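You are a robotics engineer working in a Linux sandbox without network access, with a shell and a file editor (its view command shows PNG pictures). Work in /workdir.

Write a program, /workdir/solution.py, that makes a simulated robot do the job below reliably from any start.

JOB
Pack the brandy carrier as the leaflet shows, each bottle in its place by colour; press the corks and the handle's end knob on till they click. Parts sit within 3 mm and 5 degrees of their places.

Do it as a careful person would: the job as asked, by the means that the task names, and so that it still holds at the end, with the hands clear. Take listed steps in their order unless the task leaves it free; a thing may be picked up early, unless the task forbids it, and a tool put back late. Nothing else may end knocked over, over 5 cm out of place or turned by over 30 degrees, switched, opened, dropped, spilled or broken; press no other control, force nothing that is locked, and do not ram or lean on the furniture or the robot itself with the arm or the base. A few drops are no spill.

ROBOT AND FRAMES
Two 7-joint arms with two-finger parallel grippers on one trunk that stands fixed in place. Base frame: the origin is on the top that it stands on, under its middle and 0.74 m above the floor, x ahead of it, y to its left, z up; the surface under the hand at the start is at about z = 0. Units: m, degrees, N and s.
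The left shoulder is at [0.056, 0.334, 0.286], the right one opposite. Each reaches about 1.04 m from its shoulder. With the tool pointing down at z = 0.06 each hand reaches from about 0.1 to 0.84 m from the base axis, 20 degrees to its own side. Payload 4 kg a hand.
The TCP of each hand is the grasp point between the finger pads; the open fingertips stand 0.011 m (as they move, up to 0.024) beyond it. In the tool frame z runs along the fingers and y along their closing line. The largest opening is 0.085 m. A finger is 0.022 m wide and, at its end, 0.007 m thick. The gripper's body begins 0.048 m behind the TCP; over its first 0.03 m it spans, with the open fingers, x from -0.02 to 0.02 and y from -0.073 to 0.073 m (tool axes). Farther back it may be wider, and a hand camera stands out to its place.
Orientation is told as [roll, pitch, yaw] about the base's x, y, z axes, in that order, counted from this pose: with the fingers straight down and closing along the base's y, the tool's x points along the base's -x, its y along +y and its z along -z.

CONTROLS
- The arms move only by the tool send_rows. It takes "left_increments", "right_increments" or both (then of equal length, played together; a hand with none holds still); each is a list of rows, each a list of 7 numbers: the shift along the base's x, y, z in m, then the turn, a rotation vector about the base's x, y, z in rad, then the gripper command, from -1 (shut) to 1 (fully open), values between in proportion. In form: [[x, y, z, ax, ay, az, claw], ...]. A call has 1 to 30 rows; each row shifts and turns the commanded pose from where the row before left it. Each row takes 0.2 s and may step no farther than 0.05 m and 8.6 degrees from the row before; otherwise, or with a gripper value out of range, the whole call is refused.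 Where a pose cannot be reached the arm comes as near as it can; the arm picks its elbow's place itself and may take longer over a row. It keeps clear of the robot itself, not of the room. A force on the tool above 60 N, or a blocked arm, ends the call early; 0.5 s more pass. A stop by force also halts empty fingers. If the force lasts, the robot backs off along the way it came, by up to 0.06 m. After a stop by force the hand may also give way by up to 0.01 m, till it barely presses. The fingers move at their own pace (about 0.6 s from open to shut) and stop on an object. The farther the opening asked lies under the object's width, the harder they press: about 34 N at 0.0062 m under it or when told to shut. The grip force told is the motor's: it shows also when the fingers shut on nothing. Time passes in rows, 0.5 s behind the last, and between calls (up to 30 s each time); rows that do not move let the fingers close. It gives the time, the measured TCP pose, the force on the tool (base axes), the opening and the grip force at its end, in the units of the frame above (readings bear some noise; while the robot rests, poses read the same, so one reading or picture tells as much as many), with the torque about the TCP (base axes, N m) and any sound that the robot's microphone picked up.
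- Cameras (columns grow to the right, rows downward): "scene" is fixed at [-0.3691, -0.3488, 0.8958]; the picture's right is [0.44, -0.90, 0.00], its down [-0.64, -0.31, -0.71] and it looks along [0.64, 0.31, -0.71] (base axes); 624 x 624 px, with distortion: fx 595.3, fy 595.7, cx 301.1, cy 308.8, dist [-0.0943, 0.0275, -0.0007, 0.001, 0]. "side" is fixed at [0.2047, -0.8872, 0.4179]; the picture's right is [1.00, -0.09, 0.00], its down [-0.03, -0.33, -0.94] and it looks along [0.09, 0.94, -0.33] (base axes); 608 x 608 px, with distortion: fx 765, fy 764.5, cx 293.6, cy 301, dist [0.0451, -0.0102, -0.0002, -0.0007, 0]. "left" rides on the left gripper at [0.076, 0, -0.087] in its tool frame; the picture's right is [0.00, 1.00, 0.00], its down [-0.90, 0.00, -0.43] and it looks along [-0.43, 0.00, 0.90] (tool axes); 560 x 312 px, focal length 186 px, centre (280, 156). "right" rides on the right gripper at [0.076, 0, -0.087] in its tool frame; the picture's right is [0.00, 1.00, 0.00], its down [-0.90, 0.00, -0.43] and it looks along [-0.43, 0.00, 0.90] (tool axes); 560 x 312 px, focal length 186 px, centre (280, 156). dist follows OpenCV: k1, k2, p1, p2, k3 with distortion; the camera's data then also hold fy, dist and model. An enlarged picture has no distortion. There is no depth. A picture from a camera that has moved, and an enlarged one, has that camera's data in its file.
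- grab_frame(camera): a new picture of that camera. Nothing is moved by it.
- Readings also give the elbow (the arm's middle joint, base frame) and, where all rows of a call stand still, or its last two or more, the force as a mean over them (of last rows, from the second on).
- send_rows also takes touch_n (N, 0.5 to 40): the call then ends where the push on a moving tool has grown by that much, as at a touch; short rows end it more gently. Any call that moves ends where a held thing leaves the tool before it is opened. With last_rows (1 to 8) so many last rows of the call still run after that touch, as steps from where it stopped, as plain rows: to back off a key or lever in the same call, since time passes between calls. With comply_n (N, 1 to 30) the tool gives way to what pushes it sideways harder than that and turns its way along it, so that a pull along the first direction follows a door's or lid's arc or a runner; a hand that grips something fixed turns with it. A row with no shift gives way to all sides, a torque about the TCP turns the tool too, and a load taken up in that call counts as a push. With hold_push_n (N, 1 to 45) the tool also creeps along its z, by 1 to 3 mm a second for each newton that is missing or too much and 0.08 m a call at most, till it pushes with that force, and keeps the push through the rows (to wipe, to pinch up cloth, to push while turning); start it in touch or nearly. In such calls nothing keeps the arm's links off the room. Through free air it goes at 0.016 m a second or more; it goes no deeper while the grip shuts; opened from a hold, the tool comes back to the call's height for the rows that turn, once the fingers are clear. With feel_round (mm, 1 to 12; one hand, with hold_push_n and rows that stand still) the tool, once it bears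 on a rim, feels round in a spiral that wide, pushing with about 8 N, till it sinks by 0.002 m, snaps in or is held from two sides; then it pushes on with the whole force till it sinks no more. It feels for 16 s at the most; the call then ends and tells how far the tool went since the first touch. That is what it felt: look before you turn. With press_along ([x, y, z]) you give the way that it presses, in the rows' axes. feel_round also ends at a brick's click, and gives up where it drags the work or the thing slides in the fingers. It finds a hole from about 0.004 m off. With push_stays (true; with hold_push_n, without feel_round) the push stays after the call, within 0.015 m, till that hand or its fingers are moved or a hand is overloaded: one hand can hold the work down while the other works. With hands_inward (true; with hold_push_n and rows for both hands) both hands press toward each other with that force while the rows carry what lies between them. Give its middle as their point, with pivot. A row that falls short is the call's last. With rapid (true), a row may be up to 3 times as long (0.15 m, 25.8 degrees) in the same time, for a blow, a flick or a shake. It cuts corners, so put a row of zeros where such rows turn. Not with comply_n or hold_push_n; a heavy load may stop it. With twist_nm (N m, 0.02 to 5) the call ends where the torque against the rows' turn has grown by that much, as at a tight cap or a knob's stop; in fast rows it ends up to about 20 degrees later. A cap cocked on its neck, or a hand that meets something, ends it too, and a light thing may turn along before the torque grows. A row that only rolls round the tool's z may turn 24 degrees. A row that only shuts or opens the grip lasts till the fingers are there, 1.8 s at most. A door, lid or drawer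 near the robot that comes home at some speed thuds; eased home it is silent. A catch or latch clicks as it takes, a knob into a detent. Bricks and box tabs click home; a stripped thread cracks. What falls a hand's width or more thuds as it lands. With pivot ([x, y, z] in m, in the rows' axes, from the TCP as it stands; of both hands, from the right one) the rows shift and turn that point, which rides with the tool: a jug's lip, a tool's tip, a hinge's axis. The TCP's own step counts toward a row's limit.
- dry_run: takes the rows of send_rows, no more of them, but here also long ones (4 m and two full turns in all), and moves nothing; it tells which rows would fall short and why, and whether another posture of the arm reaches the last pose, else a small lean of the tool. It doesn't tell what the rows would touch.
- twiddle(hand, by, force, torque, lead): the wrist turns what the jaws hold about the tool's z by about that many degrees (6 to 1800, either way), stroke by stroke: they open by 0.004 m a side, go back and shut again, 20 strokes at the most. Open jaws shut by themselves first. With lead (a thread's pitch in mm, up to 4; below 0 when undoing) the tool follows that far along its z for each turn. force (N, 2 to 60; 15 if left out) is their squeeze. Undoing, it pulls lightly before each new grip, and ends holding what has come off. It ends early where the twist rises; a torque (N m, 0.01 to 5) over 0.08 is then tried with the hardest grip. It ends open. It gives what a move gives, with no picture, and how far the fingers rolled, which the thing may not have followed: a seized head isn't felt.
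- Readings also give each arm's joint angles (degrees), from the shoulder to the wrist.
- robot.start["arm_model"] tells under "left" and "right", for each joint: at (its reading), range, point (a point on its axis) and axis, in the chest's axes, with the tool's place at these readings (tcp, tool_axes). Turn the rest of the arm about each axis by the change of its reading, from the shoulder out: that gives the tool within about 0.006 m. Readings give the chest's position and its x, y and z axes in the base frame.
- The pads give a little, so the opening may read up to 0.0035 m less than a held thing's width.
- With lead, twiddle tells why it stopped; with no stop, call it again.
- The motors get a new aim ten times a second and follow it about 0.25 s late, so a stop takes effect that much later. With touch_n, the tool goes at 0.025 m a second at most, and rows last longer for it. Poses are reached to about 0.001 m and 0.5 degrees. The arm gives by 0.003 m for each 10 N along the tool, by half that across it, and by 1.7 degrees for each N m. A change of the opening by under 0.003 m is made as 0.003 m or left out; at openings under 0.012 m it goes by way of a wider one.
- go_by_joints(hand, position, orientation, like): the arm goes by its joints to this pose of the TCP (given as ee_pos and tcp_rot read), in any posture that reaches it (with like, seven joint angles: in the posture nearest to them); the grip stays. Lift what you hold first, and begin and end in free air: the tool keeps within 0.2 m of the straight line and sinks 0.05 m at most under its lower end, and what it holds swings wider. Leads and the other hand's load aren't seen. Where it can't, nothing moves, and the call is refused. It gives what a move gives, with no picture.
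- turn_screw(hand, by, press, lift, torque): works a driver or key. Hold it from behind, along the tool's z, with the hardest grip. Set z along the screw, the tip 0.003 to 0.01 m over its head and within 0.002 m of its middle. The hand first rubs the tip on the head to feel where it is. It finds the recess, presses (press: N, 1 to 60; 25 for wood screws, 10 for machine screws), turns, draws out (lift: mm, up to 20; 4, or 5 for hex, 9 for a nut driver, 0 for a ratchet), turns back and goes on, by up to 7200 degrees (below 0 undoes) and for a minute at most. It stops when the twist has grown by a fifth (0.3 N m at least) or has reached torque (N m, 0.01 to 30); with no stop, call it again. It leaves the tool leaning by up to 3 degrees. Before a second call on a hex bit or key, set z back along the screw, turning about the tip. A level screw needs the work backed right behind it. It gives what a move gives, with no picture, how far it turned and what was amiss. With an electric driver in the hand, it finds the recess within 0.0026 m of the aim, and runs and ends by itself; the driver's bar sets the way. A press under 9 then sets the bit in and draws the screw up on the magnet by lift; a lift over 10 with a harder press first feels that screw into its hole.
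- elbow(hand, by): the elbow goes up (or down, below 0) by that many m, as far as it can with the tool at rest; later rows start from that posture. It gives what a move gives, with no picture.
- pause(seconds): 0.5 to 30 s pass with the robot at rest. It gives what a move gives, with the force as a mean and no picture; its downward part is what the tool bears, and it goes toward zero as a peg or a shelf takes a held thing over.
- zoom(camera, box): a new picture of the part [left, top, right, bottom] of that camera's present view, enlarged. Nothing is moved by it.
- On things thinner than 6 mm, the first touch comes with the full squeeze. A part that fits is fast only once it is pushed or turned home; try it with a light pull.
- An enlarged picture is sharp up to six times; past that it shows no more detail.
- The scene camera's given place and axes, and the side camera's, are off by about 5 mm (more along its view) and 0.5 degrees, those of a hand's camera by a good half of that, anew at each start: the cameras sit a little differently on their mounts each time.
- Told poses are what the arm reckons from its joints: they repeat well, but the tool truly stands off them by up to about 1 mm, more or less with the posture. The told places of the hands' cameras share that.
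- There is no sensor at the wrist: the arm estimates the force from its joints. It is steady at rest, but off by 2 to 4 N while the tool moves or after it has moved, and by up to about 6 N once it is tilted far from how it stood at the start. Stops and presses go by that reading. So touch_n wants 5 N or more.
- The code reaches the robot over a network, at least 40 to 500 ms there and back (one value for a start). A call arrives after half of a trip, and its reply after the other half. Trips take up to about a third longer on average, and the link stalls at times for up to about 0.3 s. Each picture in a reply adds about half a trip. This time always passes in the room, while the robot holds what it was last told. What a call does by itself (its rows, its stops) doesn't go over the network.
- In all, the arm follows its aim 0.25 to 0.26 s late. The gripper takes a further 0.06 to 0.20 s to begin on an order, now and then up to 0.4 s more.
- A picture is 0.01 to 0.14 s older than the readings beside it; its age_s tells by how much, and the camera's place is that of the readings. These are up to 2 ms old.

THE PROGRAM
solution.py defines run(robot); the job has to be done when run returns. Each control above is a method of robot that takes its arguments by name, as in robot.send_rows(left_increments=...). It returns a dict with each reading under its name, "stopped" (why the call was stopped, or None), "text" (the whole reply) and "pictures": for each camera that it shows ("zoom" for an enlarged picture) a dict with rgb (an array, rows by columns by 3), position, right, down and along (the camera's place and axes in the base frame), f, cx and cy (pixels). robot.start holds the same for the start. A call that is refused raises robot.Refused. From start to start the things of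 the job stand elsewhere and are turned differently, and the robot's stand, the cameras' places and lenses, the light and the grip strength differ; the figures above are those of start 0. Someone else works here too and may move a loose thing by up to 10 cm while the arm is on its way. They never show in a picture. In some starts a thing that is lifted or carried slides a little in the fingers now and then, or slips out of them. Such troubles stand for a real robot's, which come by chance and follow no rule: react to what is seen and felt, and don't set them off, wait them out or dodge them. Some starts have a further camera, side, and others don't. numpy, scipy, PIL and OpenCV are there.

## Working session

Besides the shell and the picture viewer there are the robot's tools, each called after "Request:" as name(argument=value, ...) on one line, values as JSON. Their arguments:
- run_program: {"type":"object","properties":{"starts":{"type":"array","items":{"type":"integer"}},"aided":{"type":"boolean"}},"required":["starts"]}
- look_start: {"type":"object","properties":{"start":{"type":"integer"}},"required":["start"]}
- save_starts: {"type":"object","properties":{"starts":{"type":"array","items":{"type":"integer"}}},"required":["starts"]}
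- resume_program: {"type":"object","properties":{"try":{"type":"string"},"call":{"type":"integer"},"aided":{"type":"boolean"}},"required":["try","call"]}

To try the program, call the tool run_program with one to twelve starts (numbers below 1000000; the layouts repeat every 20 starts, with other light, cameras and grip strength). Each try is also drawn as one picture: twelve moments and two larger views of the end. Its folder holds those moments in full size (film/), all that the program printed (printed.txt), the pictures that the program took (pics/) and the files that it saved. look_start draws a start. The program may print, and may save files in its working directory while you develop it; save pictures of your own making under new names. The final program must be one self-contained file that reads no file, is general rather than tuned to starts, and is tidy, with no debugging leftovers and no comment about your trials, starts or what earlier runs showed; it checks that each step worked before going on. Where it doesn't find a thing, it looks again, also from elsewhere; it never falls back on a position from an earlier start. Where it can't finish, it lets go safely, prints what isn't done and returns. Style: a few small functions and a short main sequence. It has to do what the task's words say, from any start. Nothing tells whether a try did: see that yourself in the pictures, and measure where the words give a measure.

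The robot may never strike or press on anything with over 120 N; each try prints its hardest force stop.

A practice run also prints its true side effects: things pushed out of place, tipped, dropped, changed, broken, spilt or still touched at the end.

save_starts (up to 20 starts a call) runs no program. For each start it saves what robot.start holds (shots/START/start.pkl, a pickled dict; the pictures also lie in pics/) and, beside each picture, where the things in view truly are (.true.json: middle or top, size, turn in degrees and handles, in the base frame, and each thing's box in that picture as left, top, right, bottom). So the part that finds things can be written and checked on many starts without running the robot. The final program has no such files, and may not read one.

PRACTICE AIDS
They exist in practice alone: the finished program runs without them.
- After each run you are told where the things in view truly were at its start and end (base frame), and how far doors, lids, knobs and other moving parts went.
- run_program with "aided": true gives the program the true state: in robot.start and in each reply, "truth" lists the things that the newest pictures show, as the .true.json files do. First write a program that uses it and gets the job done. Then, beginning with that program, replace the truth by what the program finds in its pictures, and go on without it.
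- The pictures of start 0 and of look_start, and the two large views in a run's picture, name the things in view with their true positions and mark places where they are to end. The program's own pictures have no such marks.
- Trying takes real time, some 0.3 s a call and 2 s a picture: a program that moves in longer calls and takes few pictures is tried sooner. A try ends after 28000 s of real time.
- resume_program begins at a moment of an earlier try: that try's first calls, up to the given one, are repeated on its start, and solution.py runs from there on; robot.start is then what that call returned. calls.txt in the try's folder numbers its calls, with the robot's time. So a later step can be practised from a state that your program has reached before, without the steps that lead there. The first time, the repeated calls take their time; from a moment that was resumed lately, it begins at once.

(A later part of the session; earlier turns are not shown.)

```bash
cd /workdir && cat src/p1_geometry.py src/p2_models.py
```

```text
"""Packs the brandy carrier: divider cards, bottles, corks, handle rod and end knob.

Lengths are in mm and angles in degrees; a pose is a 4 x 4 matrix. Things are found by their
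colours in views from above, and placed exactly by fitting their outlines to enlarged pictures.
"""
import copy
import functools
import itertools
from collections import namedtuple

import cv2
import numpy as np
from scipy.optimize import least_squares
from scipy.spatial.transform import Rotation


class Trouble(Exception):
    """A step did not go as planned."""


# ---------------------------------------------------------------- poses


def shift(x=0.0, y=0.0, z=0.0):
    pose = np.eye(4)
    pose[:3, 3] = x, y, z
    return pose


def turn(x=0.0, y=0.0, z=0.0):
    """The pose turned by this rotation vector."""
    pose = np.eye(4)
    pose[:3, :3] = cv2.Rodrigues(np.radians([x, y, z]).astype(float))[0]
    return pose


def nudge(six):
    """The pose for a shift and a rotation vector."""
    return shift(*six[:3]) @ turn(*six[3:])


def difference(start, end):
    """The shift and the rotation vector, in base axes, that lead from one pose to the other."""
    rotation = Rotation.from_matrix(end[:3, :3] @ start[:3, :3].T)
    return np.r_[end[:3, 3] - start[:3, 3], rotation.as_rotvec(degrees=True)]


def apply(pose, points):
    return np.asarray(points) @ pose[:3, :3].T + pose[:3, 3]


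def inverse(pose):
    return np.linalg.inv(pose)


def length(vectors):
    return np.linalg.norm(vectors, axis=-1)


def unit(vectors):
    return vectors / (length(vectors)[..., None] + 1e-9)


def cross(a, b):
    return np.array([a[1] * b[2] - a[2] * b[1], a[2] * b[0] - a[0] * b[2], a[0] * b[1] - a[1] * b[0]])


def bearing(vector):
    return np.degrees(np.arctan2(vector[1], vector[0]))


def wrap(angle):
    return (angle + 180) % 360 - 180


def pointing(heading, tilt=0.0):
    """The tool pointing down, its camera toward heading; with tilt the fingers lead that way."""
    return turn(z=heading) @ turn(x=180) @ turn(y=tilt)


# ---------------------------------------------------------------- shapes


def span(x, y, z):
    """A box, as its lowest and highest corner, from its ranges; a single r stands for -r..r."""
    return np.array([(-r, r) if np.isscalar(r) else sorted(r) for r in (x, y, z)], float).T


def grid(*axes):
    return np.array(list(itertools.product(*axes)), float)


def ring(radius, z, count=32):
    angles = np.linspace(0, 2 * np.pi, count + 1)
    return np.c_[radius * np.cos(angles), radius * np.sin(angles), np.full(count + 1, z)]


def rectangle(x, y, z):
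    (x0, y0, _), (x1, y1, _) = span(x, y, 0)
    return np.array([[x0, y0, z], [x1, y0, z], [x1, y1, z], [x0, y1, z], [x0, y0, z]])


def frame(x, y, z):
    """The edges of a box."""
    low, high = (rectangle(x, y, level) for level in z)
    return [low, high, *np.stack([low[:4], high[:4]], axis=1)]


class Shape:
    """A solid of boxes and of a profile [(radius, z), ...] turned about z.
    Its edges (polylines) and its colours ({colour: points}) show a camera where it is."""

    def __init__(self, boxes=(), profile=(), edges=(), colours=None):
        self.boxes, self.edges, self.colours = list(boxes), list(edges), colours
        self.cones = [(low, high) for low, high in zip(profile, profile[1:]) if high[1] > low[1]]
        corners = np.concatenate(self.boxes + [span(r, r, (z, z)) for r, z in profile])
        self.bounds = np.array([corners.min(axis=0), corners.max(axis=0)])
        self.middle, self.corners = self.bounds.mean(axis=0), grid(*self.bounds.T)
        self.size = length(self.bounds[1] - self.bounds[0])

    def distance(self, points):
        """Roughly how far the points lie outside the solid (inside: below 0)."""
        gaps = [np.maximum(low - points, points - high) for low, high in self.boxes]
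        radius, z = length(points[:, :2]), points[:, 2]
        for (r0, z0), (r1, z1) in self.cones:
            gaps.append(np.c_[radius - np.interp(z, (z0, z1), (r0, r1)), np.maximum(z0 - z, z - z1)])
        return np.min([length(np.maximum(gap, 0)) + np.minimum(gap.max(axis=1), 0) for gap in gaps], axis=0)

    def skin(self, spacing):
        """Points all over the surface."""
        points = []
        for low, high in self.boxes:
            block = grid(*(np.linspace(a, b, int((b - a) / spacing) + 2) for a, b in zip(low, high)))
            points.append(block[((block == low) | (block == high)).any(axis=1)])
        for low, high in self.cones:
            for radius, z in np.linspace(low, high, int((high[1] - low[1]) / spacing) + 2):
                points.append(ring(radius, z, int(2 * np.pi * radius / spacing) + 4))
        return np.concatenate(points)

    def outline(self, eye):
        """Points on the edges and on the contours seen from eye, and the lines' directions there."""
        lines = list(self.edges)
        for (r0, z0), (r1, z1) in self.cones:
            cosine = (r0 + (r1 - r0) * (eye[2] - z0) / (z1 - z0)) / length(eye[:2])
            for side in (-1, 1) if abs(cosine) < 1 else ():
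                spin = turn(z=bearing(eye) + side * np.degrees(np.arccos(cosine)))
                lines.append(apply(spin, [[r0, 0, z0], [r1, 0, z1]]))
        spacing = np.clip(self.size / 60, 0.8, 3)
        pieces = [np.linspace(a, b, int(length(b - a) / spacing) + 2)
                  for line in lines for a, b in zip(line, line[1:])]
        starts, ends = np.concatenate([p[:-1] for p in pieces]), np.concatenate([p[1:] for p in pieces])
        return (starts + ends) / 2, unit(ends - starts)


class Thing:
    """A shape that stands somewhere."""

    def __init__(self, shape, pose):
        self.shape, self.pose = shape, pose

    def middle(self):
        return apply(self.pose, self.shape.middle)

    def distance(self, points, most):
        """How far the points lie from the thing, told up to `most`."""
        corners = apply(self.pose, self.shape.corners)
        gaps = np.full(points.shape[:-1], float(most))
        near = np.flatnonzero(gaps.size and cv2.inRange(points.reshape(1, -1, 3), corners.min(axis=0) - most, corners.max(axis=0) + most))
        if len(near):
            gaps.flat[near] = np.minimum(self.shape.distance(apply(inverse(self.pose), points.reshape(-1, 3)[near])), most)
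        return gaps


# ---------------------------------------------------------------- the parts, the room and the hand

FLOOR, RIM, POST_TOP, HOLE = 8, 58, 169, 152    # heights in the carrier; its plum logo faces -y
SIDES = (-1, 1)

CARRIER = Shape(
    boxes=[span(74, 49.4, (0, FLOOR)), span(66, 1.5, (0, RIM))]
    + [span(74, (43.5 * s, 49.4 * s), (0, RIM)) for s in SIDES]
    + [span((66 * s, 74 * s), 49.4, (0, RIM)) for s in SIDES]
    + [span((66 * s, 74 * s), 14, (0, POST_TOP)) for s in SIDES],
    edges=frame(74, 49.4, (0, RIM)) + [rectangle(66, 43.5, RIM), rectangle(66, 1.5, RIM)]
    + [edge for s in SIDES for edge in frame((66 * s, 74 * s), 14, (RIM, POST_TOP))[1:]]
    + [apply(shift(z=HOLE) @ turn(y=90), ring(6.7, x, 20)) for x in (-74, -66, 66, 74)],
    colours={"wood": np.r_[grid((-66, -22, 22, 66), (-43, 0, 43), (8, 52)), grid((-70, 70), (0,), (90, 125, 160))]})
HALF_CARD = np.array([(0, 1.5, 25), (1.8, 1.5, 25), (1.8, 1.5, 5), (5, 1.5, 0), (42, 1.5, 0), (43, 1.5, 4),
                      (43, 1.5, 50), (0, 1.5, 50)])
CARD = Shape(boxes=[span(43, 1.5, (0, 50))],
             edges=[*(HALF_CARD * (s, t, 1) for s in SIDES for t in SIDES),
                    *(grid((43 * s,), np.linspace(-1.2, 1.2, 16), (50,)) for s in SIDES)],
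             colours={"card": grid((-39, -24, -8, 8, 24, 39), (0,), (4, 25, 46)),
                      "not card": np.r_[grid((-50, 50), (0,), (4, 25, 46)), grid((-39, -13, 13, 39), (0,), (-7, 57))]})
BOTTLE = Shape(profile=[(20, 0), (20.2, 22), (20.2, 70), (20, 77), (18.5, 82), (10.7, 96.5), (10.6, 118)],
               edges=[ring(20.2, 22), ring(20.2, 70), ring(18.5, 82), ring(10.7, 112), ring(10.6, 118)],
               colours={"label": np.r_[ring(16, 30, 8), ring(16, 60, 8), ring(12, 85, 8), [[0, 0, 100]]]})
CORK = Shape(profile=[(4.5, 0), (6.8, 4), (7, 14.5), (11.85, 14.5), (11.85, 25)],
             edges=[ring(4.5, 0, 16), ring(11.85, 14.5), ring(11.85, 25)],
             colours={"brown": np.r_[ring(9, 16, 5), ring(8, 23, 4)], "cork": np.r_[ring(8, 18, 6), ring(0, 7, 2)]})
KNOB = Shape(profile=[(10.85, 0), (10.85, 19), (8, 22)], edges=[ring(10.85, 0), ring(6.9, 0), ring(10.85, 19), ring(8, 22)],
             colours={"brown": np.r_[ring(6, 5, 6), ring(6, 16, 6)]})
ROD = Shape(profile=[(8, 0), (11, 3), (11, 20), (6, 20), (6, 179), (4.4, 181)],
            edges=[ring(8, 0), ring(11, 3), ring(11, 20), ring(6, 179, 72), ring(4.4, 181, 16)],
            colours={"brown": ring(5, 10, 4), "wood": grid((0,), (0,), range(30, 180, 12))})

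# The fixed rail that offers rod and knob, the stand of the cards and the plate beside them.
RACK_TOP = 18
RACK = Shape(
    boxes=[span(x, y, (-30, top)) for x, y, top in (
        (19, (-85, 185), 8), (19, (-58, -48), 24), (19, (60, 70), 24), (19, (155, 173), 17),
        *(((-133, -30), between, RACK_TOP) for between in ((55, 75), (75, 125), (125, 145))),
        ((-257, -171), (42, 178), RACK_TOP))],
    colours={"dark": np.r_[grid((-14, 14), range(-70, 180, 30), (8,)), grid((-120, -45), (100,), (18,)),
                           grid((-250, -214, -178), (48, 85, 135, 172), (18,))],
             "wood": np.r_[grid((0,), range(-60, 90, 20), (26,)), grid((-110, -81, -52), (75, 125), (45,))]})
LEAFLET_LEAN = turn(y=30)
LEAFLET = Shape(boxes=[span((-6, 10), 215, (-5, 302)), span((0, 110), 180, (0, 200))],
                colours={"ink": np.r_[grid((0,), (-175, -150, -120, -92), (18, 44, 70)), grid((0,), (-18, 2, 20), (30, 55)),
                                      grid((0,), (140, 2, -134), (116, 205))],
                         "paper": np.r_[grid((0,), (-200, -70, -45, 50, 90), (25, 60)), grid((0,), (-180, -70, 70), (125,)),
                                        grid((0,), (-134, 0), (98, 170))]})

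SHOULDER = np.array([60, 330, 286])
ROOM = [Thing(Shape(boxes=[span(2000, 2000, (-100, 0))]), shift()),
        Thing(Shape(boxes=[span((-145, 75), 34, (70, 120))], profile=[(52, 0), (52, 100), (24, 100), (24, 900)]), shift()),
        *(Thing(Shape(profile=[(50, 0), (50, 200), (75, 200), (75, 340)]), shift(60, 330 * s)) for s in SIDES)]

# The hand camera's nominal place in the tool frame, and edges of the open hand in its view.
CAMERA = shift(76.2, 0.1, -86.7) @ turn(y=-25.48) @ turn(z=90)
HAND_EDGES = np.array([
    [[-10.8, 42.5, -24.5], [-10.7, 42.5, 3.5]], [[-5, 42.5, 11.2], [5, 42.5, 11.2]],
    [[10.5, 45, 8.5], [10.5, 49.3, 8.5]], [[11, 44.5, -26], [11, 48.3, -26]],
    [[11.15, 49, -22], [11.15, 49, -2]], [[7.1, 55.85, -21], [7.15, 55.8, -11]],
    [[-20.5, 46.95, -25.95], [-19.7, 37.45, -37.15]], [[9.6, 8.2, -47.65], [9.6, 14.4, -47.65]],
    [[10, 6.65, -48.2], [10, 0.85, -49.8]], [[10.5, 15.3, -49.25], [10.5, 15.35, -51.5]]])
OPEN_HAND = Shape(boxes=[span(1, 1, 1)], edges=[*HAND_EDGES, *HAND_EDGES * [1, -1, 1]])
WRIST = Shape(boxes=[span(20, 38, (-80, -48)), span((66, 100), 16, (-118, -84)), span((30, 80), 8, (-135, -105)),
                     span((0, 82), 47, (-185, -140)), span((-62, -30), 25, (-138, -88))],
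              profile=[(48, -340), (48, -140), (42, -135), (40, -75)])


def fingertip(opening):
    """How far the fingertips stand beyond the TCP."""
    return min(np.sqrt(57.2 ** 2 - (opening / 2 - 4.9) ** 2) - 32, 24.5)


def fingers(opening):
    """The two fingers with their links, in the tool frame."""
    half, tip = opening / 2, fingertip(opening)
    knuckle = [np.interp(opening, (0, 42.5, 85), values) for values in ((55.2, 60.8, 62.1), (-63.5, -73.8, -87.3))]
    sections = [(x, half + y0, half + y1, tip + z0, tip + z1) for x, y0, y1, z0, z1 in
                ((11, 0, 7, -38, 0), (7.5, 0, 13.5, -38, -17), (20, 1, 14, -60, -39), (14, 7, 26, -58, -42))]
    sections += [(14, y - 5.5, y + 5.5, z - 5.5, z + 5.5) for y, z in np.linspace((half + 25.7, tip - 51), knuckle, 7)]
    sections += [(14, 14, knuckle[0] - 6, -90, knuckle[1])]
    return Shape(boxes=[span(x, (s * y0, s * y1), (z0, z1)) for x, y0, y1, z0, z1 in sections for s in SIDES])


@functools.lru_cache
def hand_points(opening):
    """Points all over the hand, with the room that each wants round it."""
    near, far = fingers(opening).skin(6), WRIST.skin(16)
    points = np.r_[near, far]
    return points, np.interp(-points[:, 2], (40, 50, 110, 200), (0, 2, 2, 8))


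# ---------------------------------------------------------------- how each kind of part is handled

HALF_TURNS = [shift(), turn(z=180)]
ANY_TURN = [turn(z=angle) for angle in range(0, 360, 15)]
ALONG_Y = turn(z=90) @ turn(y=90)       # as rod and knob lie on the rail

Hold = namedtuple("Hold", "drawback width pose")


def hold(drawback, width, place, tilt=0, depth=0, aside=0):
    """A way to hold a part: the tool leans by tilt, and its fingertips reach `depth` past this place on the part."""
    return Hold(drawback, width, place @ pointing(0, tilt) @ shift(aside, 0, depth - fingertip(width)))


def tilted(*tilts):
    return [turn(y=tilt) for tilt in tilts]


def settled(shape, pose, within=5):
    """The pose, let down on the table if it is within this distance of it."""
    lowest = apply(pose, shape.skin(6))[:, 2].min()
    return shift(z=-lowest) @ pose if lowest < within else pose


def resting(shape, rest, spacing=20):
    """The poses, one for each heading, in which the shape stands over the origin when it is turned by `rest`."""
    pose = settled(shape, rest @ shift(*-shape.middle))
    alike = shape.cones and abs(rest[2, 2]) > 0.999
    return [turn(z=heading) @ pose for heading in np.arange(0, 360, 360 if alike else spacing)]


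def lying_anyhow(shape):
    """Poses over the origin that sample all the ways in which the shape may lean."""
    spacing = min(1300 // shape.size, 22.5)
    return [pose for tilt in np.arange(0, 181, spacing) for spin in np.arange(0, 1 if shape.cones else 180, spacing)
            for pose in resting(shape, turn(y=tilt) @ turn(z=spin), spacing / max(np.sin(np.radians(tilt)), 0.1))]


# holds:  how the fingers may take it, and slack: how much wider they like to come for it;
# spins:  turns that leave it the same, and rests: those in which it rests on the table;
# above:  its pose, counted from its seat, from where it comes down;
# legs:   the runs of such poses that lead it home, each of them aimed anew;
# beyond: how far past its seat it is pushed to feel it, and short: how far before its seat it may stop;
# clicks: whether it is then pressed on; hands: those that may put it in.
Kind = namedtuple("Kind", "shape holds slack spins rests above legs beyond short clicks hands",
                  defaults=((), 6, 4, False, ("left", "right")))

CORNER_FIRST = [shift(x, 0, z) @ turn(y=tilt)
                for x, z, tilt in ((-2, 58, 3), (-2, 50, 3), (2, 49.5, 3), (2.5, 44, 3), (2, 38, 0), (2, 0, 0))]
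KINDS = {
    "carrier": Kind(CARRIER, [hold(0, 8, shift(70 * s, 0, 142) @ turn(z=90 * t)) for s in SIDES for t in SIDES],
                    24, [shift()], (), shift(z=30)),
    "card": Kind(CARD, [*(hold(abs(tilt - 15) / 15, 3, shift(x, 0, 40), tilt, 8)
                          for x, tilt in ((-20, 15), (-19, 20), (-18, 25), (20, -15), (18, -25))),
                        *(hold(4, 3, shift(-19 * s, 0, z), tilt * s, 4) for z, tilt in ((45, 45), (5, 135)) for s in SIDES),
                        *(hold(4, 50, shift(-22 * s, 0, 25) @ turn(x=90 * t), tilt * s, depth)
                          for tilt, depth in ((0, 4), (45, -5.5)) for s in SIDES for t in SIDES)],
                 24, HALF_TURNS, [turn(x=90), *tilted(0, 90)], shift(z=176), [CORNER_FIRST]),
    "bottle": Kind(BOTTLE, [*(hold(((tilt - 5) / 25) ** 2, 21.2, shift(z=108), tilt, 10 - abs(tilt) / 8)
                              for tilt in range(-40, 41, 10)),
                            *(hold(3, 40.4, shift(z=58), tilt * s, 10) for tilt in (45, 90) for s in SIDES)],
                   24, ANY_TURN, tilted(0, 90), shift(z=176), [[shift(z=58), shift()]]),
    "cork": Kind(CORK, [*(hold(((tilt - 8) / 25) ** 2, 24, shift(z=20), tilt, 7 - abs(tilt) / 11)
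                          for tilt in (-45, *range(-40, 41, 10), 45)),
                        *(hold(2, 24, shift(z=20), tilt * s, 5) for tilt in (65, 90) for s in SIDES),
                        *(hold(2, 24, shift(z=20), 135 * s, 0.5, -6 * s) for s in SIDES)],
                 24, ANY_TURN, tilted(0, 64.3, 90, 180), shift(z=71), [[shift(z=20), shift()]], short=7, clicks=True),
    "rod": Kind(ROD, [*(hold(abs(tilt + 120) / 20 + (7 - depth) / 2, 22, shift(z=8.5 - depth / 2), tilt, depth)
                        for depth in (7, 4) for tilt in (-120, -115, -110)),
                      *(hold(4, 12, shift(z=z), 90 * s, 4) for z in (50, 85, 120) for s in SIDES)],
                24, HALF_TURNS, tilted(91.8), shift(43, 0, -171),
                [[shift(z=-z) for z in leg] for leg in ((171, 153), (153, 120, 90, 60, 31), (31, 13), (13, 0))],
                beyond=0, hands=("right",)),
    "knob": Kind(KNOB, [hold(abs(tilt - 90) / 15, 22, shift(z=13.5), tilt * s, max(4.5 - abs(tilt - 90) / 8, 2))
                        for tilt in (90, 82, 75, 45, 135) for s in SIDES],
                 12, ANY_TURN, tilted(90, 0, 180), shift(43, 0, 22), [[shift(z=22), shift()]],
                 beyond=2, clicks=True, hands=("left",))}


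class Part(Thing):
    """A part of the job, with its seat on the part that takes it. Its pose is None while it is not known."""

    def __init__(self, name, base=None, seat=None):
        self.name, self.kind, self.base, self.seat = name, KINDS[name.split()[-1]], base, seat
        super().__init__(self.kind.shape, None)
        self.colours = {name.split()[0] if colour == "label" else colour: points
                        for colour, points in self.shape.colours.items()}
        self.rests = [pose for rest in self.kind.rests for pose in resting(self.shape, rest)]
        self.packed = self.clicked = False
        self.rough = False      # whether its pose is only known from afar
        self.home = None        # where it was last taken from
        self.handler = None     # the arm that put it in, and that tool's pose counted from its seat

    def goal(self):
        return self.base.pose @ self.seat

    def way_in(self):
        """The direction in which it goes home."""
        return self.goal()[:3, 2] * -np.sign(self.kind.legs[0][0][2, 3])

    def done(self):
        return self.packed and self.clicked >= self.kind.clicks


def leaflet_steps(carrier):
    """The parts in the leaflet's order: cards, back row, front row, corks, rod, knob."""
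    cells = zip(("red", "black", "blue", "purple", "yellow", "green"), grid((22.5, -22.5), (-45, 0, 45)))
    bottles = [Part(f"{colour} bottle", carrier, shift(x, y, FLOOR)) for colour, (y, x) in cells]
    return [*(Part(f"{side} card", carrier, shift(22.5 * s, 0, FLOOR) @ turn(z=90))
              for side, s in zip(("left", "right"), SIDES)),
            *bottles,
            *(Part(f"{bottle.name}'s cork", bottle, shift(z=105.5)) for bottle in bottles),
            Part("handle rod", carrier, shift(94.5, 0, HOLE) @ turn(y=-90)),
            Part("end knob", carrier, shift(-74, 0, HOLE) @ turn(y=-90))]
```

```bash
cd /workdir && cat src/p3_vision.py src/p4_survey.py src/p5_arm.py
```

```text
# ---------------------------------------------------------------- fitting outlines to pictures


class View:
    """A picture with the pose of its camera and the hand that may hide part of it."""

    def __init__(self, picture, pose, hand=()):
        self.rgb, self.pose, self.hand = picture["rgb"], pose, list(hand)
        self.focal, self.centre = picture["f"], np.array([picture["cx"], picture["cy"]]) - 0.5
        self.size = np.array(self.rgb.shape[1::-1])
        self.lab = cv2.cvtColor(self.rgb.astype(np.float32) / 255, cv2.COLOR_RGB2Lab)

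    def pixels(self, points):
        local = apply(inverse(self.pose), points)
        return self.centre + self.focal * local[..., :2] / np.maximum(local[..., 2:], 1)

    def shows(self, points, things):
        """Which points lie in the picture, with none of the things in front of them."""
        pixels = self.pixels(points)
        shown = ((pixels > 2) & (pixels < self.size - 3)).all(axis=1)
        toward = self.pose[:3, 3] - points
        steps = np.minimum(np.arange(1.5, length(toward).max(), 2), np.maximum(length(toward)[:, None] - 45, 1.5))
        rays = points[:, None] + unit(toward)[:, None] * steps[..., None]
        for thing in things:
            shown[shown] = (thing.distance(rays[shown], 0) > -0.2).all(axis=1)
        return shown


def sample(image, pixels):
    return cv2.remap(image, pixels.astype(np.float32), None, cv2.INTER_LINEAR)


class Trace:
    """The visible outline of a thing in one view, and the picture's edges near it."""

    def __init__(self, view, thing, others):
        points, directions = thing.shape.outline(apply(inverse(thing.pose), view.pose[:3, 3]))
        shown = view.shows(apply(thing.pose, points), [thing, *others, *view.hand])
        self.view, self.points, self.directions = view, points[shown], directions[shown]
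        depth = length(apply(thing.pose, self.points) - view.pose[:3, 3])
        self.scale = np.median(depth) / view.focal if shown.any() else 1    # mm a pixel

    def project(self, pose):
        return self.view.pixels(apply(pose, self.points))

    def normals(self, pose):
        along = self.view.pixels(apply(pose, self.points + 0.1 * self.directions)) - self.project(pose)
        return unit(along[:, ::-1] * [1, -1])

    def match(self, pose_for, amounts, changes, blur):
        """How well the outline lies on edges after each of these small changes of the amounts."""
        pixels, normals = self.project(pose_for(amounts)), self.normals(pose_for(amounts)).astype(np.float32)
        slopes = np.array([self.project(pose_for(amounts + step)) - pixels for step in 0.1 * np.eye(6)]) / 0.1
        sigma = max(blur / self.scale, 1)
        image = cv2.GaussianBlur(self.view.lab, (0, 0), sigma)
        down, right = (2.5 * sigma * part for part in np.gradient(image, axis=(0, 1)))
        tensor = np.dstack([(right * right).sum(2), 2 * (right * down).sum(2), (down * down).sum(2)])
        found = sample(tensor, pixels + np.tensordot(changes, slopes, 1))
        across = np.einsum("kni,ni->kn", found, normals[:, [0, 0, 1]] * normals[:, [0, 1, 1]])
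        contrast = np.sqrt(np.maximum(across, 0))
        return (contrast / (contrast + 20)).sum(axis=1)

    def latch(self, pose, window):
        """Notes the sharpest edge within `window` of each point."""
        pixels, self.across = self.project(pose), self.normals(pose)
        reach = int(window / self.scale) + 2
        steps = np.arange(-reach - 1, reach + 2)
        strips = sample(cv2.GaussianBlur(self.view.lab, (0, 0), 0.9),
                        pixels[:, None] + self.across[:, None] * steps[:, None])
        contrast = length(strips[:, 2:] - strips[:, :-2])
        before, peak, after = contrast[:, :-2], contrast[:, 1:-1], contrast[:, 2:]
        rating = peak * ((peak >= before) & (peak > after)) * (1 - 0.6 * (steps[2:-2] / reach) ** 2)
        best = np.arange(len(pixels)), rating.argmax(axis=1)
        fraction = (before - after)[best] / np.minimum(2 * (before + after - 2 * peak)[best], -1e-6)
        self.edges = pixels + self.across * (steps[2:-2][best[1]] + np.clip(fraction, -0.5, 0.5))[:, None]
        self.found = rating[best] > 2.5

    def misses(self, pose):
        """How far the points are from their edges, in mm."""
        return (((self.project(pose) - self.edges) * self.across).sum(axis=1) * self.scale)[self.found]


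def fit(thing, views, play, pivot=None, others=(), tolerance=0.2):
    """The pose that lays the thing's outline on the views' edges, and the share of it that then does.
    It may have shifted along and turned about the pivot's axes (or its own) by the six amounts of play."""
    pivot = thing.pose if pivot is None else pivot
    local = inverse(pivot) @ thing.pose

    def pose_for(amounts):
        return pivot @ nudge(amounts * play) @ local

    def trace(amounts):
        traces = [Trace(view, Thing(thing.shape, pose_for(amounts)), others) for view in views]
        return [trace for trace in traces if len(trace.points) > 8]

    random, amounts = np.random.default_rng(0), np.zeros(6)
    traces = trace(amounts)
    for share in (1, 0.4, 0.15) if traces else ():
        tries = share * random.uniform(-1, 1, (2500, 6)) * random.uniform(0.4, 1, (2500, 1)) * np.sign(play)
        score = sum(trace.match(pose_for, amounts, tries, share * max(play[:3]) / 5) for trace in traces)
        amounts = amounts + tries[np.argmax(score * (1 - 0.02 * length(amounts + tries) ** 2))]
    traces = trace(amounts)
    if not traces:
        return thing.pose, 0
    count = sum(len(trace.points) for trace in traces)

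    def residuals(values):
        misses = np.concatenate([trace.misses(pose_for(values)) for trace in traces]) / tolerance
        return np.r_[misses / (1 + misses ** 2) ** 0.35 * np.sqrt(80 / count), 2 * values]

    for window in (1.2, 0.8, 0.5):
        for trace in traces:
            trace.latch(pose_for(amounts), window)
        amounts = least_squares(residuals, amounts, max_nfev=8).x
    hits = sum((np.abs(t.misses(pose_for(amounts))) < 0.2 + 0.5 * t.scale).sum() for t in traces)
    return pose_for(amounts), hits / count


# ---------------------------------------------------------------- finding things by colour

TABLE = span((-80, 780), (-540, 740), 0)    # where things are sought,
CELL, BORDER = 4, 65                        # on a raster of such cells, with so many more all round
LEVELS = 0, FLOOR, RACK_TOP, RIM            # heights of all that a part may fall on


def colour_masks(rgb):
    """Which pixels have which colour, with the table taken as white."""
    rgb = rgb.astype(np.float32)
    bright, spread = rgb.max(axis=2), np.ptp(rgb, axis=2)
    pale = (spread < 0.2 * bright) & (bright >= np.median(bright))
    white = np.median(rgb[pale], axis=0) if pale.any() else np.float32(190)
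    hue, saturation, value = cv2.split(cv2.cvtColor(rgb / white, cv2.COLOR_RGB2HSV))

    def hues(low, high, least_saturation=0.33, least_value=0.1):
        return ((hue - low) % 360 < high - low) & (saturation > least_saturation) & (value > least_value)

    grey, card, ink = (saturation < 0.35) | (np.abs(hue - 225) < 40), hues(24, 38), hues(-40, 90, 0.25, 0.05)
    return {"red": hues(-20, 12), "brown": hues(14, 29.5), "wood": hues(28.5, 42), "yellow": hues(43, 60, 0.55, 0.4),
            "green": hues(90, 150), "blue": hues(200, 230, 0.55, 0.35), "purple": hues(250, 300),
            "dark": grey & (value < 0.58), "black": value < 0.25, "cork": hues(14, 40),
            "card": card, "not card": ~card, "ink": ink, "paper": ~ink}


class Survey:
    """Views of the table from several sides, in which things are sought by colour outside what is known."""

    def __init__(self, views, known, area=TABLE):
        self.views, self.masks, self.layers = views, [colour_masks(view.rgb) for view in views], {}
        self.corner, self.cells = area[0, :2], (np.ptp(area, axis=0)[:2] // CELL).astype(int)
        self.open = [np.ones(view.rgb.shape[:2], np.float32) for view in views]
        for view, pixels in zip(views, self.open):
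            for thing in view.hand + known:
                self.paint_out(thing, view, pixels)

    @staticmethod
    def paint_out(thing, view, pixels):
        shape = thing.shape
        for piece in [Shape(boxes=[box]) for box in shape.boxes] + [Shape(profile=cone) for cone in shape.cones]:
            points = apply(thing.pose, piece.skin(15))
            points = points[apply(inverse(view.pose), points)[:, 2] > 20]
            if len(points):
                hull = cv2.convexHull(view.pixels(points).round().astype(np.int32))
                cv2.fillConvexPoly(pixels, hull, 0)
                cv2.polylines(pixels, [hull], True, 0, 2)

    def layer(self, colour, z):
        """For each cell at this height, about the share of the views that see the colour there."""
        (x, y), sums = self.corner - CELL * BORDER, 0
        plane = np.array([[CELL, 0, x], [0, CELL, y], [0, 0, z], [0, 0, 1]])
        for view, masks, pixels in zip(self.views, self.masks, self.open):
            lens = np.array([[view.focal, 0, view.centre[0]], [0, view.focal, view.centre[1]], [0, 0, 1]])
            sums += cv2.warpPerspective(np.dstack([masks[colour] * pixels, pixels]), lens @ inverse(view.pose)[:3] @ plane,
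                                        self.cells + 2 * BORDER, flags=cv2.INTER_LINEAR | cv2.WARP_INVERSE_MAP)
        return sums[..., 0] / (sums[..., 1] + 1)

    def rank(self, colours, poses):
        """Each of the poses shifted over the area to where the coloured points fit best, and how well; the best first."""
        finds = []
        for pose in poses:
            total = []
            for colour, points in colours.items():
                for x, y, z in np.round(apply(pose, points) / CELL).astype(int).tolist():
                    if (colour, z) not in self.layers:
                        self.layers[colour, z] = self.layer(colour, z * CELL)
                    total.append(self.layers[colour, z][BORDER + y:, BORDER + x:][:self.cells[1], :self.cells[0]])
            _, score, _, cell = cv2.minMaxLoc(cv2.GaussianBlur(sum(total) / len(total), (0, 0), 0.7))
            finds.append((shift(*self.corner + CELL * np.array(cell)) @ pose, score))
        return sorted(finds, key=lambda found: -found[1])

    def find(self, name, shape, poses, least):
        pose, score = self.rank(shape.colours, poses)[0]
        if score < least:
            raise Trouble(f"the {name} is not to be seen")
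        return pose


# ---------------------------------------------------------------- the arms

UPPER_ARM, FOREARM, HAND = 420.8, 314.3, 309.7


def off_shoulder(tool):
    """The tool's pose, moved aside as far as the nearer shoulder needs at that height."""
    away = tool[:2, 3] - SHOULDER[:2] * (1, np.sign(tool[1, 3]))
    return shift(*unit(away) * max(np.interp(tool[2, 3], (130, 230), (70, 145)) - length(away), 0)) @ tool


def raised(tool, *heights):
    return [off_shoulder(shift(z=height) @ tool) for height in heights]


class Arm:
    """One arm with its gripper and its hand camera."""

    def __init__(self, robot, side):
        self.robot, self.side, self.sign = robot, side, 1 if side == "left" else -1
        self.shoulder = SHOULDER * [1, self.sign, 1]
        self.rest = shift(260, 490 * self.sign, 380) @ pointing(40 * self.sign, 10)
        self.camera = CAMERA            # where the camera truly sits on the tool
        self.bias = np.zeros(3)         # the camera's reckoning of the TCP less the arm's
        self.lift = 0                   # what its reckoning of heights lacks
        self.claw, self.heard = 1, ""
        self.part = self.hold = None    # the part in the fingers and how it was taken
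        self.grasp = None               # its pose in the tool frame
        self.mishaps = []               # poses at which something went wrong
        self.note(robot.start)

    def note(self, reply):
        self.reply, self.opening = reply, 1000 * self.read("grip_width", reply)
        self.pose = shift(*1000 * self.read("ee_pos", reply) + self.bias)
        self.pose[:3, :3] = Rotation.from_euler("xyz", self.read("tcp_rot", reply), degrees=True).as_matrix()
        self.pose = self.pose @ turn(y=180)
        self.load()

    def read(self, name, reply=None):
        return np.array((reply or self.reply)[f"{self.side}_{name}"])

    def hand(self):
        return [Thing(fingers(self.opening), self.pose), Thing(WRIST, self.pose)]

    def load(self):
        """The part in the fingers, placed where the hand now is."""
        if self.part is None:
            return []
        self.part.pose = self.pose @ self.grasp
        return [self.part]

    def posture(self, pose):
        """The elbow's place and the wrist's three angles, with the elbow straight above; None out of reach."""
        wrist = apply(pose, [0, 0, -HAND])
        ray = wrist - self.shoulder
        reach = length(ray)
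        past_mast = abs(cross(self.shoulder, wrist)[2]) / length(ray[:2]) if self.sign * wrist[1] < 0 else np.inf
        if not 270 < reach < 715 or past_mast < 80:
            return None
        rise = np.arcsin(ray[2] / reach) + np.arccos((UPPER_ARM ** 2 + reach ** 2 - FOREARM ** 2) / (2 * UPPER_ARM * reach))
        facing = turn(z=bearing(ray))
        elbow = self.shoulder + apply(facing, [UPPER_ARM * np.cos(rise), 0, UPPER_ARM * np.sin(rise)])
        forearm, side, x, z = unit(wrist - elbow), facing[:3, 1], pose[:3, 0], pose[:3, 2]
        hinge = unit(cross(forearm, z))
        angles = np.degrees([np.arctan2(cross(side, hinge) @ forearm, side @ hinge), np.arccos(forearm @ z),
                             np.arctan2(x @ hinge, x @ cross(z, hinge))])
        return (elbow, angles) if abs(angles[0]) < 90 and 15 < angles[1] < 111 and abs(angles[2]) < 160 else None

    def strain(self, pose):
        """How awkward the pose is for the arm; infinite out of reach, or unless the fingers close about level and from above."""
        posture = self.posture(pose) if abs(pose[2, 1]) < 0.3 and pose[2, 2] < -0.66 else None
        if posture is None:
            return np.inf
        reach = length(apply(pose, [0, 0, -HAND]) - self.shoulder)
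        across = min(self.sign * pose[1, 3], 0)
        return (np.sum(((posture[1] - [0, 65, 0]) / [65, 48, 130]) ** 4) + ((reach - 492) / 195) ** 8
                + (across / 200) ** 2 + (pose[2, 1] / 0.07) ** 2
                + sum(4 * np.exp(-length(difference(pose, bad) / np.repeat([100, 25], 3)) ** 2) for bad in self.mishaps))

    def polar(self, pose):
        """The wrist's bearing and range from the shoulder, the TCP's height, and the tool's heading and tilt."""
        ray = apply(pose, [0, 0, -HAND]) - self.shoulder
        heading, tilt = bearing(pose[:2, 1]) + 90, bearing([-pose[2, 2], pose[2, 0]])
        return np.array([bearing(ray), length(ray[:2]), pose[2, 3], wrap(heading - bearing(ray)), tilt])

    def arc(self, start, end, height, detour=None):
        """Level poses at this height that swing round the shoulder from above start to above end;
        with a detour, at that range."""
        corners = np.linspace(self.polar(start), self.polar(end), 4)
        if detour:
            corners[1:3, 0], corners[1:3, 1] = corners[::3, 0], detour
        steps = [np.linspace(a, b, int(np.max(np.abs(b - a) / [3, 25, np.inf, 7, 6])) + 2)[1:]
                 for a, b in zip(corners, corners[1:])]
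        poses = [shift(*self.shoulder) @ turn(z=angle) @ shift(reach) @ pointing(heading, tilt) @ shift(z=HAND)
                 for angle, reach, _, heading, tilt in np.concatenate([corners[:1], *steps])]
        return [off_shoulder(shift(z=height - pose[2, 3]) @ pose) for pose in poses]

    def follow(self, poses, step=35, against=None, **options):
        """Moves through the poses in straight rows of `step` at most, and the arm `against` the opposite way.
        Tells why it stopped early, if it did."""
        changes = []
        for start, end in zip([self.pose, *poses], poses):
            change = difference(start, end)
            count = int(max(length(change[:3]) / step, length(change[3:]) / 8)) + 1
            changes += [np.r_[change[:3] / 1000, np.radians(change[3:])] / count] * count
        movers = [(self, 1)] + [(against, -1)] * bool(against)
        for first in range(0, len(changes), 30):
            reply = self.robot.send_rows(**options, **{
                f"{arm.side}_increments": [[*sign * change, arm.claw] for change in changes[first:first + 30]]
                for arm, sign in movers})
            for arm, _ in movers:
                arm.note(reply)
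            self.heard += reply["text"].partition("heard:")[2]
            if reply["stopped"] or "out of reach" in reply["text"]:
                return reply["stopped"] or "out of reach"
        return None

    def move(self, poses, **options):
        reason = self.follow(poses, **options)
        if reason:
            raise Trouble(f"the {self.side} hand stopped on its way: {reason}")

    def grip(self, opening):
        self.claw = min(opening / 42.5 - 1, 1)
        self.follow([self.pose])

    def grips(self):
        """Whether the fingers stand as wide as the part that they should hold."""
        return self.part is not None and max(self.hold.width - 3.5, 1.2) < self.opening < self.hold.width + 1.5

    def raise_elbow(self):
        """Brings the elbow back up if it has wandered to the side."""
        posture = self.posture(self.pose)
        if posture is None or length(posture[0] - 1000 * self.read("elbow")) > 90:
            self.note(self.robot.elbow(hand=self.side, by=0.2))

    def unwind(self):
        """Rises and goes to the rest pose by the joints, so that the elbow stands straight above again."""
        self.follow(raised(self.pose, self.rest[2, 3] - self.pose[2, 3]))
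        angles = Rotation.from_matrix((self.rest @ turn(y=180))[:3, :3]).as_euler("xyz", degrees=True)
        self.note(self.robot.go_by_joints(hand=self.side, position=list(self.rest[:3, 3] / 1000),
                                          orientation=list(angles), like=[-40, -15, 0, 110, 0, 75, 0]))

    def view(self, box=None):
        """A new picture from the hand camera, or of a part of its view, enlarged."""
        if box is None:
            picture = self.robot.grab_frame(camera=self.side)["pictures"][self.side]
        else:
            picture = self.robot.zoom(camera=self.side, box=[int(edge) for edge in box])["pictures"]["zoom"]
        told = shift(*1000 * np.array(picture["position"]) + [0, 0, self.lift])
        told[:3, :3] = Rotation.from_matrix(np.c_[picture["right"], picture["down"], picture["along"]]).as_matrix()
        self.pose = told @ inverse(CAMERA)
        self.bias = self.pose[:3, 3] - 1000 * self.read("ee_pos")
        self.load()
        return View(picture, self.pose @ self.camera, self.hand())

    def look_at(self, thing):
        """A picture enlarged to the thing."""
        local = apply(inverse(self.pose @ self.camera) @ thing.pose, thing.shape.skin(20))
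        pixels = np.clip(186.2 * local[:, :2] / np.maximum(local[:, 2:], 1), [-280, -156], [280, 156])
        low, high, full = pixels.min(axis=0) - 14, pixels.max(axis=0) + 14, np.array([280, 156])
        half = full * np.clip(np.max((high - low) / 2 / full), 1 / 6, 1)
        middle = full + np.clip((low + high) / 2, half - full, full - half)
        return self.view(np.r_[middle - half, middle + half])

    def calibrate(self, views):
        """Finds where the camera sits on the tool, from pictures of the open fingers."""
        views = [View(dict(rgb=v.rgb, f=v.focal, cx=v.centre[0] + 0.5, cy=v.centre[1] + 0.5), shift()) for v in views]
        tool = inverse(CAMERA)
        for play in (10, 3):
            tool, share = fit(Thing(OPEN_HAND, tool), views, [play] * 3 + [1.2] * 3, tolerance=0.04)
        self.camera = inverse(tool)
        return share
```

```bash
cd /workdir && cat src/p6_scene.py
```

```text
# ---------------------------------------------------------------- what stands where

LOGO = grid(range(-14, 15, 4), (-49.6,), range(16, 41, 4))
YAWS = [turn(z=angle) for angle in range(0, 180, 4)]


class Scene:
    """What is known to stand where."""

    def __init__(self):
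        self.rack, self.leaflet, self.carrier = Thing(RACK, None), Thing(LEAFLET, None), Part("carrier")
        self.parts = leaflet_steps(self.carrier)
        self.rod, self.knob = self.parts[-2:]

    def things(self, *but):
        things = *ROOM, self.rack, self.leaflet, self.carrier, *self.parts
        return [thing for thing in things if thing.pose is not None and thing not in but]

    def place(self, part, pose):
        """Notes the part's pose, and with it that of all that is packed on it."""
        part.pose, part.rough = pose, False
        for other in self.parts:
            if other.packed and other.base is part:
                self.place(other, other.goal())

    def refit(self, part, views, *plays, pivot=None, least=0.4):
        """Corrects the part's pose from these views, if they show it there. A later, wider play must fit clearly better."""
        fits = [fit(part, views, play, pivot, self.things(part, ROOM[0])) for play in plays]
        pose, share = fits[np.argmax([share - 0.1 * index for index, (_, share) in enumerate(fits)])]
        if share >= least:
            self.place(part, pose)
        return share >= least

    def gap(self, part, pose):
        """How far the part would float above all else in this pose; below 0, how deep it would be sunk in something."""
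        skin = apply(pose, part.shape.skin(6))
        return min(thing.distance(skin, 12).min() for thing in self.things(part))

    def survey(self, part, views, area=TABLE):
        """The views without the known things that the part could be taken for."""
        return Survey(views, self.things(part, ROOM[0], self.carrier if part.shape is BOTTLE else self.rack), area)

    def likely(self, part, survey, poses):
        """These poses where the part's colours fit best and something bears it, and how well they fit; the best first."""
        ranking = survey.rank(part.colours, [shift(z=level) @ pose for pose in poses for level in LEVELS])
        yield from itertools.islice(((pose, score) for pose, score in ranking if -12 < self.gap(part, pose) < 5), 40)

    def find_loose(self, part, views):
        """Roughly finds a loose part, its usual way up unless another fits clearly better."""
        survey = self.survey(part, views)
        usual = survey.rank(part.colours, resting(part.shape, part.kind.rests[0]))[0]
        other = next(self.likely(part, survey, part.rests), usual)
        pose, score = other if other[1] > (1.1 + (25 / part.shape.size) ** 2) * usual[1] else usual
        part.pose, part.rough = pose if score > 0.2 else None, True

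    def recognise(self, part, views):
        """Tells from close views how the part lies near its noted place; forgets that place if it is not there."""
        reach, others = part.shape.size / 2 + 25, self.things(part, ROOM[0])
        survey = self.survey(part, views, part.middle() + span(reach, reach, 0))

        def rate(guess, play):
            pose, share = fit(Thing(part.shape, guess), views, play, shift(*apply(guess, part.shape.middle)), others)
            shown = np.mean([view.shows(apply(pose, part.shape.skin(6)), others + view.hand) for view in views])
            return share * min(shown / 0.6, 1) * (abs(self.gap(part, pose)) < 7), pose

        found, least = None, 0.5
        for guesses, play in ((self.likely(part, survey, part.rests), (10, 10, 1, 0, 0, 12)),
                              ([(part.pose, 1)], (8, 8, 6, 4, 4, 4)),
                              (self.likely(part, survey, lying_anyhow(part.shape)), (8, 8, 8, 12, 12, 12))):
            share, pose = max((rate(guess, play) for guess, _ in guesses), key=lambda rated: rated[0], default=(0, None))
            if share > least:
                found, least = pose, share + 0.04
            if least > 0.86:
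                break
        part.pose, part.rough = None if found is None else settled(part.shape, found), False

    def prefer_twin(self, part):
        """Lets a fallen part change roles with one just like it that still stands, and may be in its way."""
        for twin in self.parts:
            if (twin.kind is part.kind and twin.colours.keys() == part.colours.keys() and not twin.packed
                    and twin.pose is not None and part.pose[2, 2] < 0.99 < twin.pose[2, 2]):
                part.pose, part.rough, twin.pose, twin.rough = twin.pose, twin.rough, part.pose, part.rough

    def find_fixtures(self, views):
        """Finds the rack with the parts that it offers, the carrier and the leaflet in views from above."""
        rack = Survey(views, ROOM[1:]).find("rack", RACK, [shift()], 0.4)
        self.rack.pose = rack @ shift(y=-3)
        offered = shift(-81, 72, 4), shift(-81, 122, 4), shift(0, -93.5, 26) @ ALONG_Y, shift(0, 152, 23.5) @ ALONG_Y
        for part, place in zip([*self.parts[:2], self.rod, self.knob], offered):
            part.pose = rack @ place
        self.carrier.pose = Survey(views, self.things(ROOM[0], self.carrier)).find("carrier", CARRIER, YAWS, 0.35)
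        leans = [turn(z=angle) @ LEAFLET_LEAN for angle in range(-60, 91, 4)]
        self.leaflet.pose = Survey(views, self.things(ROOM[0])).find("leaflet", LEAFLET, leans, 0.5)

    def take_stock(self, views):
        """Finds the carrier, and the parts that are lost or have not been seen closely, in views from above."""
        if self.leaflet.pose is None:
            self.find_fixtures(views)
        for part in self.parts:
            if part.rough:
                part.pose = None
        packed = [part for part in self.parts if part.packed]
        pose = Survey(views, self.things(ROOM[0], self.carrier, *packed)).find("carrier", CARRIER, YAWS, 0.35)
        self.place(self.carrier, pose if pose[:3, 0] @ self.carrier.pose[:3, 0] > 0 else pose @ turn(z=180))
        self.refit(self.carrier, views, (8, 8, 0, 0, 0, 8), least=0.2)
        for part in sorted(self.parts, key=lambda part: (part.shape is not BOTTLE, -part.shape.size)):
            if part.pose is None:
                self.find_loose(part, views)

    def face_logo(self, view):
        """Turns the carrier's frame so that -y is the side with the logo, if the view tells which that is."""
        masks = colour_masks(view.rgb)
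        for near, far in itertools.permutations(HALF_TURNS):
            points = apply(self.carrier.pose @ near, LOGO)
            if view.shows(points, self.things() + view.hand).mean() > 0.8:
                purple, wood = (sample(masks[colour].astype(np.float32), view.pixels(points)[None]).mean()
                                for colour in ("purple", "wood"))
                if purple > 0.2 or wood > 0.85:
                    self.carrier.pose = self.carrier.pose @ (near if purple > 0.2 else far)
                    return True
        return False


# ---------------------------------------------------------------- planning grips and ways

RELEASE_BY = 10     # how much wider than a part the fingers stand to leave it

Move = namedtuple("Move", "cost arm hold spin goal", defaults=[None] * 4)


def room(cloud, poses, things, most):
    """How much room the cloud of points has from each of the things at these poses, told up to `most`."""
    points = np.concatenate([apply(pose, cloud[0]) for pose in poses])
    margins = np.tile(cloud[1], len(poses))
    return np.array([min((thing.distance(points, most + margins.max()) - margins).min(), most) for thing in things])


def easiest(arm, choices, opening, things):
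    """Of lists of poses, each left upward from its last, the one with the least strain, crowding and hindered sight;
    as its cost and its index."""
    best, cloud = (np.inf, None), hand_points(round(opening))
    for strain, index in sorted((max(map(arm.strain, poses)), index) for index, poses in enumerate(choices)):
        if strain >= best[0]:
            break
        *_, last = poses = choices[index]
        gaps = room(cloud, poses + raised(last, 15, 35, 65, 110), things, 12)
        sight = np.linspace(apply(last, CAMERA[:3, 3]), apply(last, [12, 0, 0]), 30)
        cost = (strain + 3 * np.sum((1 - gaps / 12) ** 2) + 6 * np.sum(np.maximum(1 - gaps / 4, 0))
                + 3 * any(thing.distance(sight, 3).min() < 3 for thing in things))
        if gaps.min() > 0.5 and cost < best[0]:
            best = cost, index
    return best


def route(arm, start, end, things, part=None, hold=None):
    """Poses that lead the hand and its load up, across and down, at the lowest height that clears the things."""
    points, margins = hand_points(round(arm.opening if part is None else hold.width))
    if part is not None:
        points = np.r_[points, apply(inverse(hold.pose), part.shape.skin(10))]
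    cloud = points, np.r_[margins, np.zeros(len(points) - len(margins))]
    least = max(min(start[2, 3], end[2, 3]), 210 if part is None else min(end[2, 3], 310))
    for height, detour in *itertools.product(np.arange(least, 460, 20), (None, 300, 420, 540)), (380, 190):
        poses = arm.arc(start, end, height, detour)
        if all(map(arm.posture, poses)) and room(cloud, poses, things, 15).min() >= 14:
            return [poses[0], *poses, poses[-1], end]
    return None


def least_costs(starts, ends):
    """From each of the starts to each of the ends, the cost of the best hold that suits both."""
    return np.array([[min((picks[key][0] + puts[key][0] for key in picks if key in puts), default=np.inf)
                      for puts in ends] for picks in starts])


class Planner:
    """Chooses the arm, the hold and the place for the next move of a part."""

    def __init__(self, scene, arms, part):
        self.arms, self.part, self.things = arms, part, scene.things(part)

    def reaches(self, places, arms, slack):
        """For each arm and hold that can have the part at these places: the cost, the part's spin, and the places."""
        kind, found = self.part.kind, {}
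        for number, hold in enumerate(kind.holds):
            choices = [[off_shoulder(place @ spin @ hold.pose) for place in places] for spin in kind.spins]
            for arm in arms:
                cost, index = easiest(arm, choices, hold.width + slack, self.things)
                if index is not None:
                    found[arm, number] = cost + hold.drawback / 2, kind.spins[index], places
        return found

    def standing(self, pose):
        return self.reaches([shift(z=height) @ pose for height in (180, 45, 0)], self.arms, self.part.kind.slack)

    def seated(self, goal):
        kind = self.part.kind
        places = [goal @ place for place in (kind.above, *itertools.chain(*kind.legs), shift())]
        return self.reaches(places, [arm for arm in self.arms if arm.side in kind.hands], RELEASE_BY)

    def link(self, picks, puts):
        """The cheapest move that joins one of the picks to one of the puts."""
        for key in sorted((key for key in picks if key in puts), key=lambda key: picks[key][0] + puts[key][0]):
            arm, hold = key[0], self.part.kind.holds[key[1]]
            (cost, turned, starts), (more, spin, ends) = picks[key], puts[key]
            pick, put = starts[-1] @ turned @ hold.pose, ends[0] @ spin @ hold.pose
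            if route(arm, arm.rest, pick, self.things) and route(arm, pick, put, self.things, self.part, hold):
                return Move(cost + more, arm, hold._replace(pose=turned @ hold.pose), spin @ inverse(turned), ends[-1])
        return Move(np.inf)

    def free_places(self):
        """Poses in which the part could rest for a while, on free spots in easy reach."""
        spots = grid(range(200, 661, 20), range(-400, 441, 20), (10,))
        gaps = np.min([thing.distance(spots, 130) for thing in self.things[1:]], axis=0)
        costs = 6 * (1 - gaps / 130) ** 2 + length((spots - (400, 0, 10)) / 250) ** 2
        for _ in range(8):
            x, y, _ = spot = spots[costs.argmin()]
            costs[length(spots - spot) < 120] = np.inf
            for rest in self.part.kind.rests:
                if rest[2, 2] == 1 or abs(rest[2, 2]) < 0.1:
                    yield from (shift(x, y, 3) @ pose for pose in resting(self.part.shape, rest, 45))

    def move_to(self, goal):
        """The move to the goal; or the first of several by way of free places, where no one hold suits both ends.
        None if the part cannot be got from where it is."""
        picks, puts = self.standing(self.part.pose), self.seated(goal)
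        if not puts:
            raise Trouble(f"there is no room at the {self.part.name}'s place")
        best = self.link(picks, puts)
        if picks and best.cost >= 6 + sum(min(end[0] for end in ends.values()) for ends in (picks, puts)):
            stops = [self.standing(place) for place in self.free_places()]
            onward, between = least_costs(stops, [puts])[:, 0], least_costs(stops, stops)
            for _ in range(2):
                onward = np.minimum(onward, (between + onward).min(axis=1) + 12)
            for index in np.argsort(least_costs([picks], stops)[0] + onward)[:6]:
                first = self.link(picks, stops[index])
                if first.cost + onward[index] < best.cost:
                    best = first._replace(cost=first.cost + onward[index])
        return best if best.cost < np.inf else None

    def way_out(self):
        """The shift that takes a low part from where no hold suits it into the open, without running into anything."""
        part, skin = self.part, apply(self.part.pose, self.part.shape.skin(8))
        rest = shift(*part.middle()[:2]) @ min(part.rests, key=lambda rest: length(difference(rest, part.pose)[3:]))

        def gaps(points, steps):
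            return room((points, np.zeros(len(points))), [shift(*step) for step in steps], self.things[1:], 40)

        least = np.minimum(gaps(skin, [(0, 0, 0)]), 0) - 2
        steps = [step for reach in (40, 80, 130) for step in ring(reach, 0, 24)[1:]
                 if (gaps(skin, np.linspace(step / 12, step, 12)) > least).all()]
        if not steps or skin[:, 2].max() > 95:
            raise Trouble(f"there is no room round the {part.name}")
        steps.sort(key=lambda step: length(step) / 8 - gaps(skin * (1, 1, 0), [step]).min())
        return next((step for step in steps if self.standing(shift(*step) @ rest)), steps[0])


def working_spot(scene, arms):
    """A free place for the carrier, its logo toward the robot, that leaves the hands most room for what follows."""
    things, skin = scene.things(scene.carrier, ROOM[0]), CARRIER.skin(15)

    def crowding(pose):
        gaps = np.array([thing.distance(apply(pose, skin), 110).min() for thing in things])
        return (2 * np.sum((1 - gaps / 110) ** 3) + 4 * np.sum(np.maximum(1 - gaps / 40, 0)) + 1000 * (gaps.min() < 12)
                + length((pose[:2, 3] - (380, 70)) / (150, 300)) ** 2)

    def effort(pose):
        trial, total = copy.deepcopy(scene), 0
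        trial.carrier.pose = pose
        for part, real in zip(trial.parts, scene.parts):
            if real.pose is not None and real.shape not in (BOTTLE, CORK):
                planner = Planner(trial, arms, part)
                total += min(planner.link(planner.standing(part.pose), planner.seated(part.goal())).cost, 25)
            part.pose = part.goal()
        return total

    spots = sorted((shift(x, y) @ turn(z=-90) for x, y in grid(range(280, 541, 20), range(-140, 321, 20))), key=crowding)
    return min(spots[:24:2], key=lambda pose: crowding(pose) + effort(pose) / 2)
```

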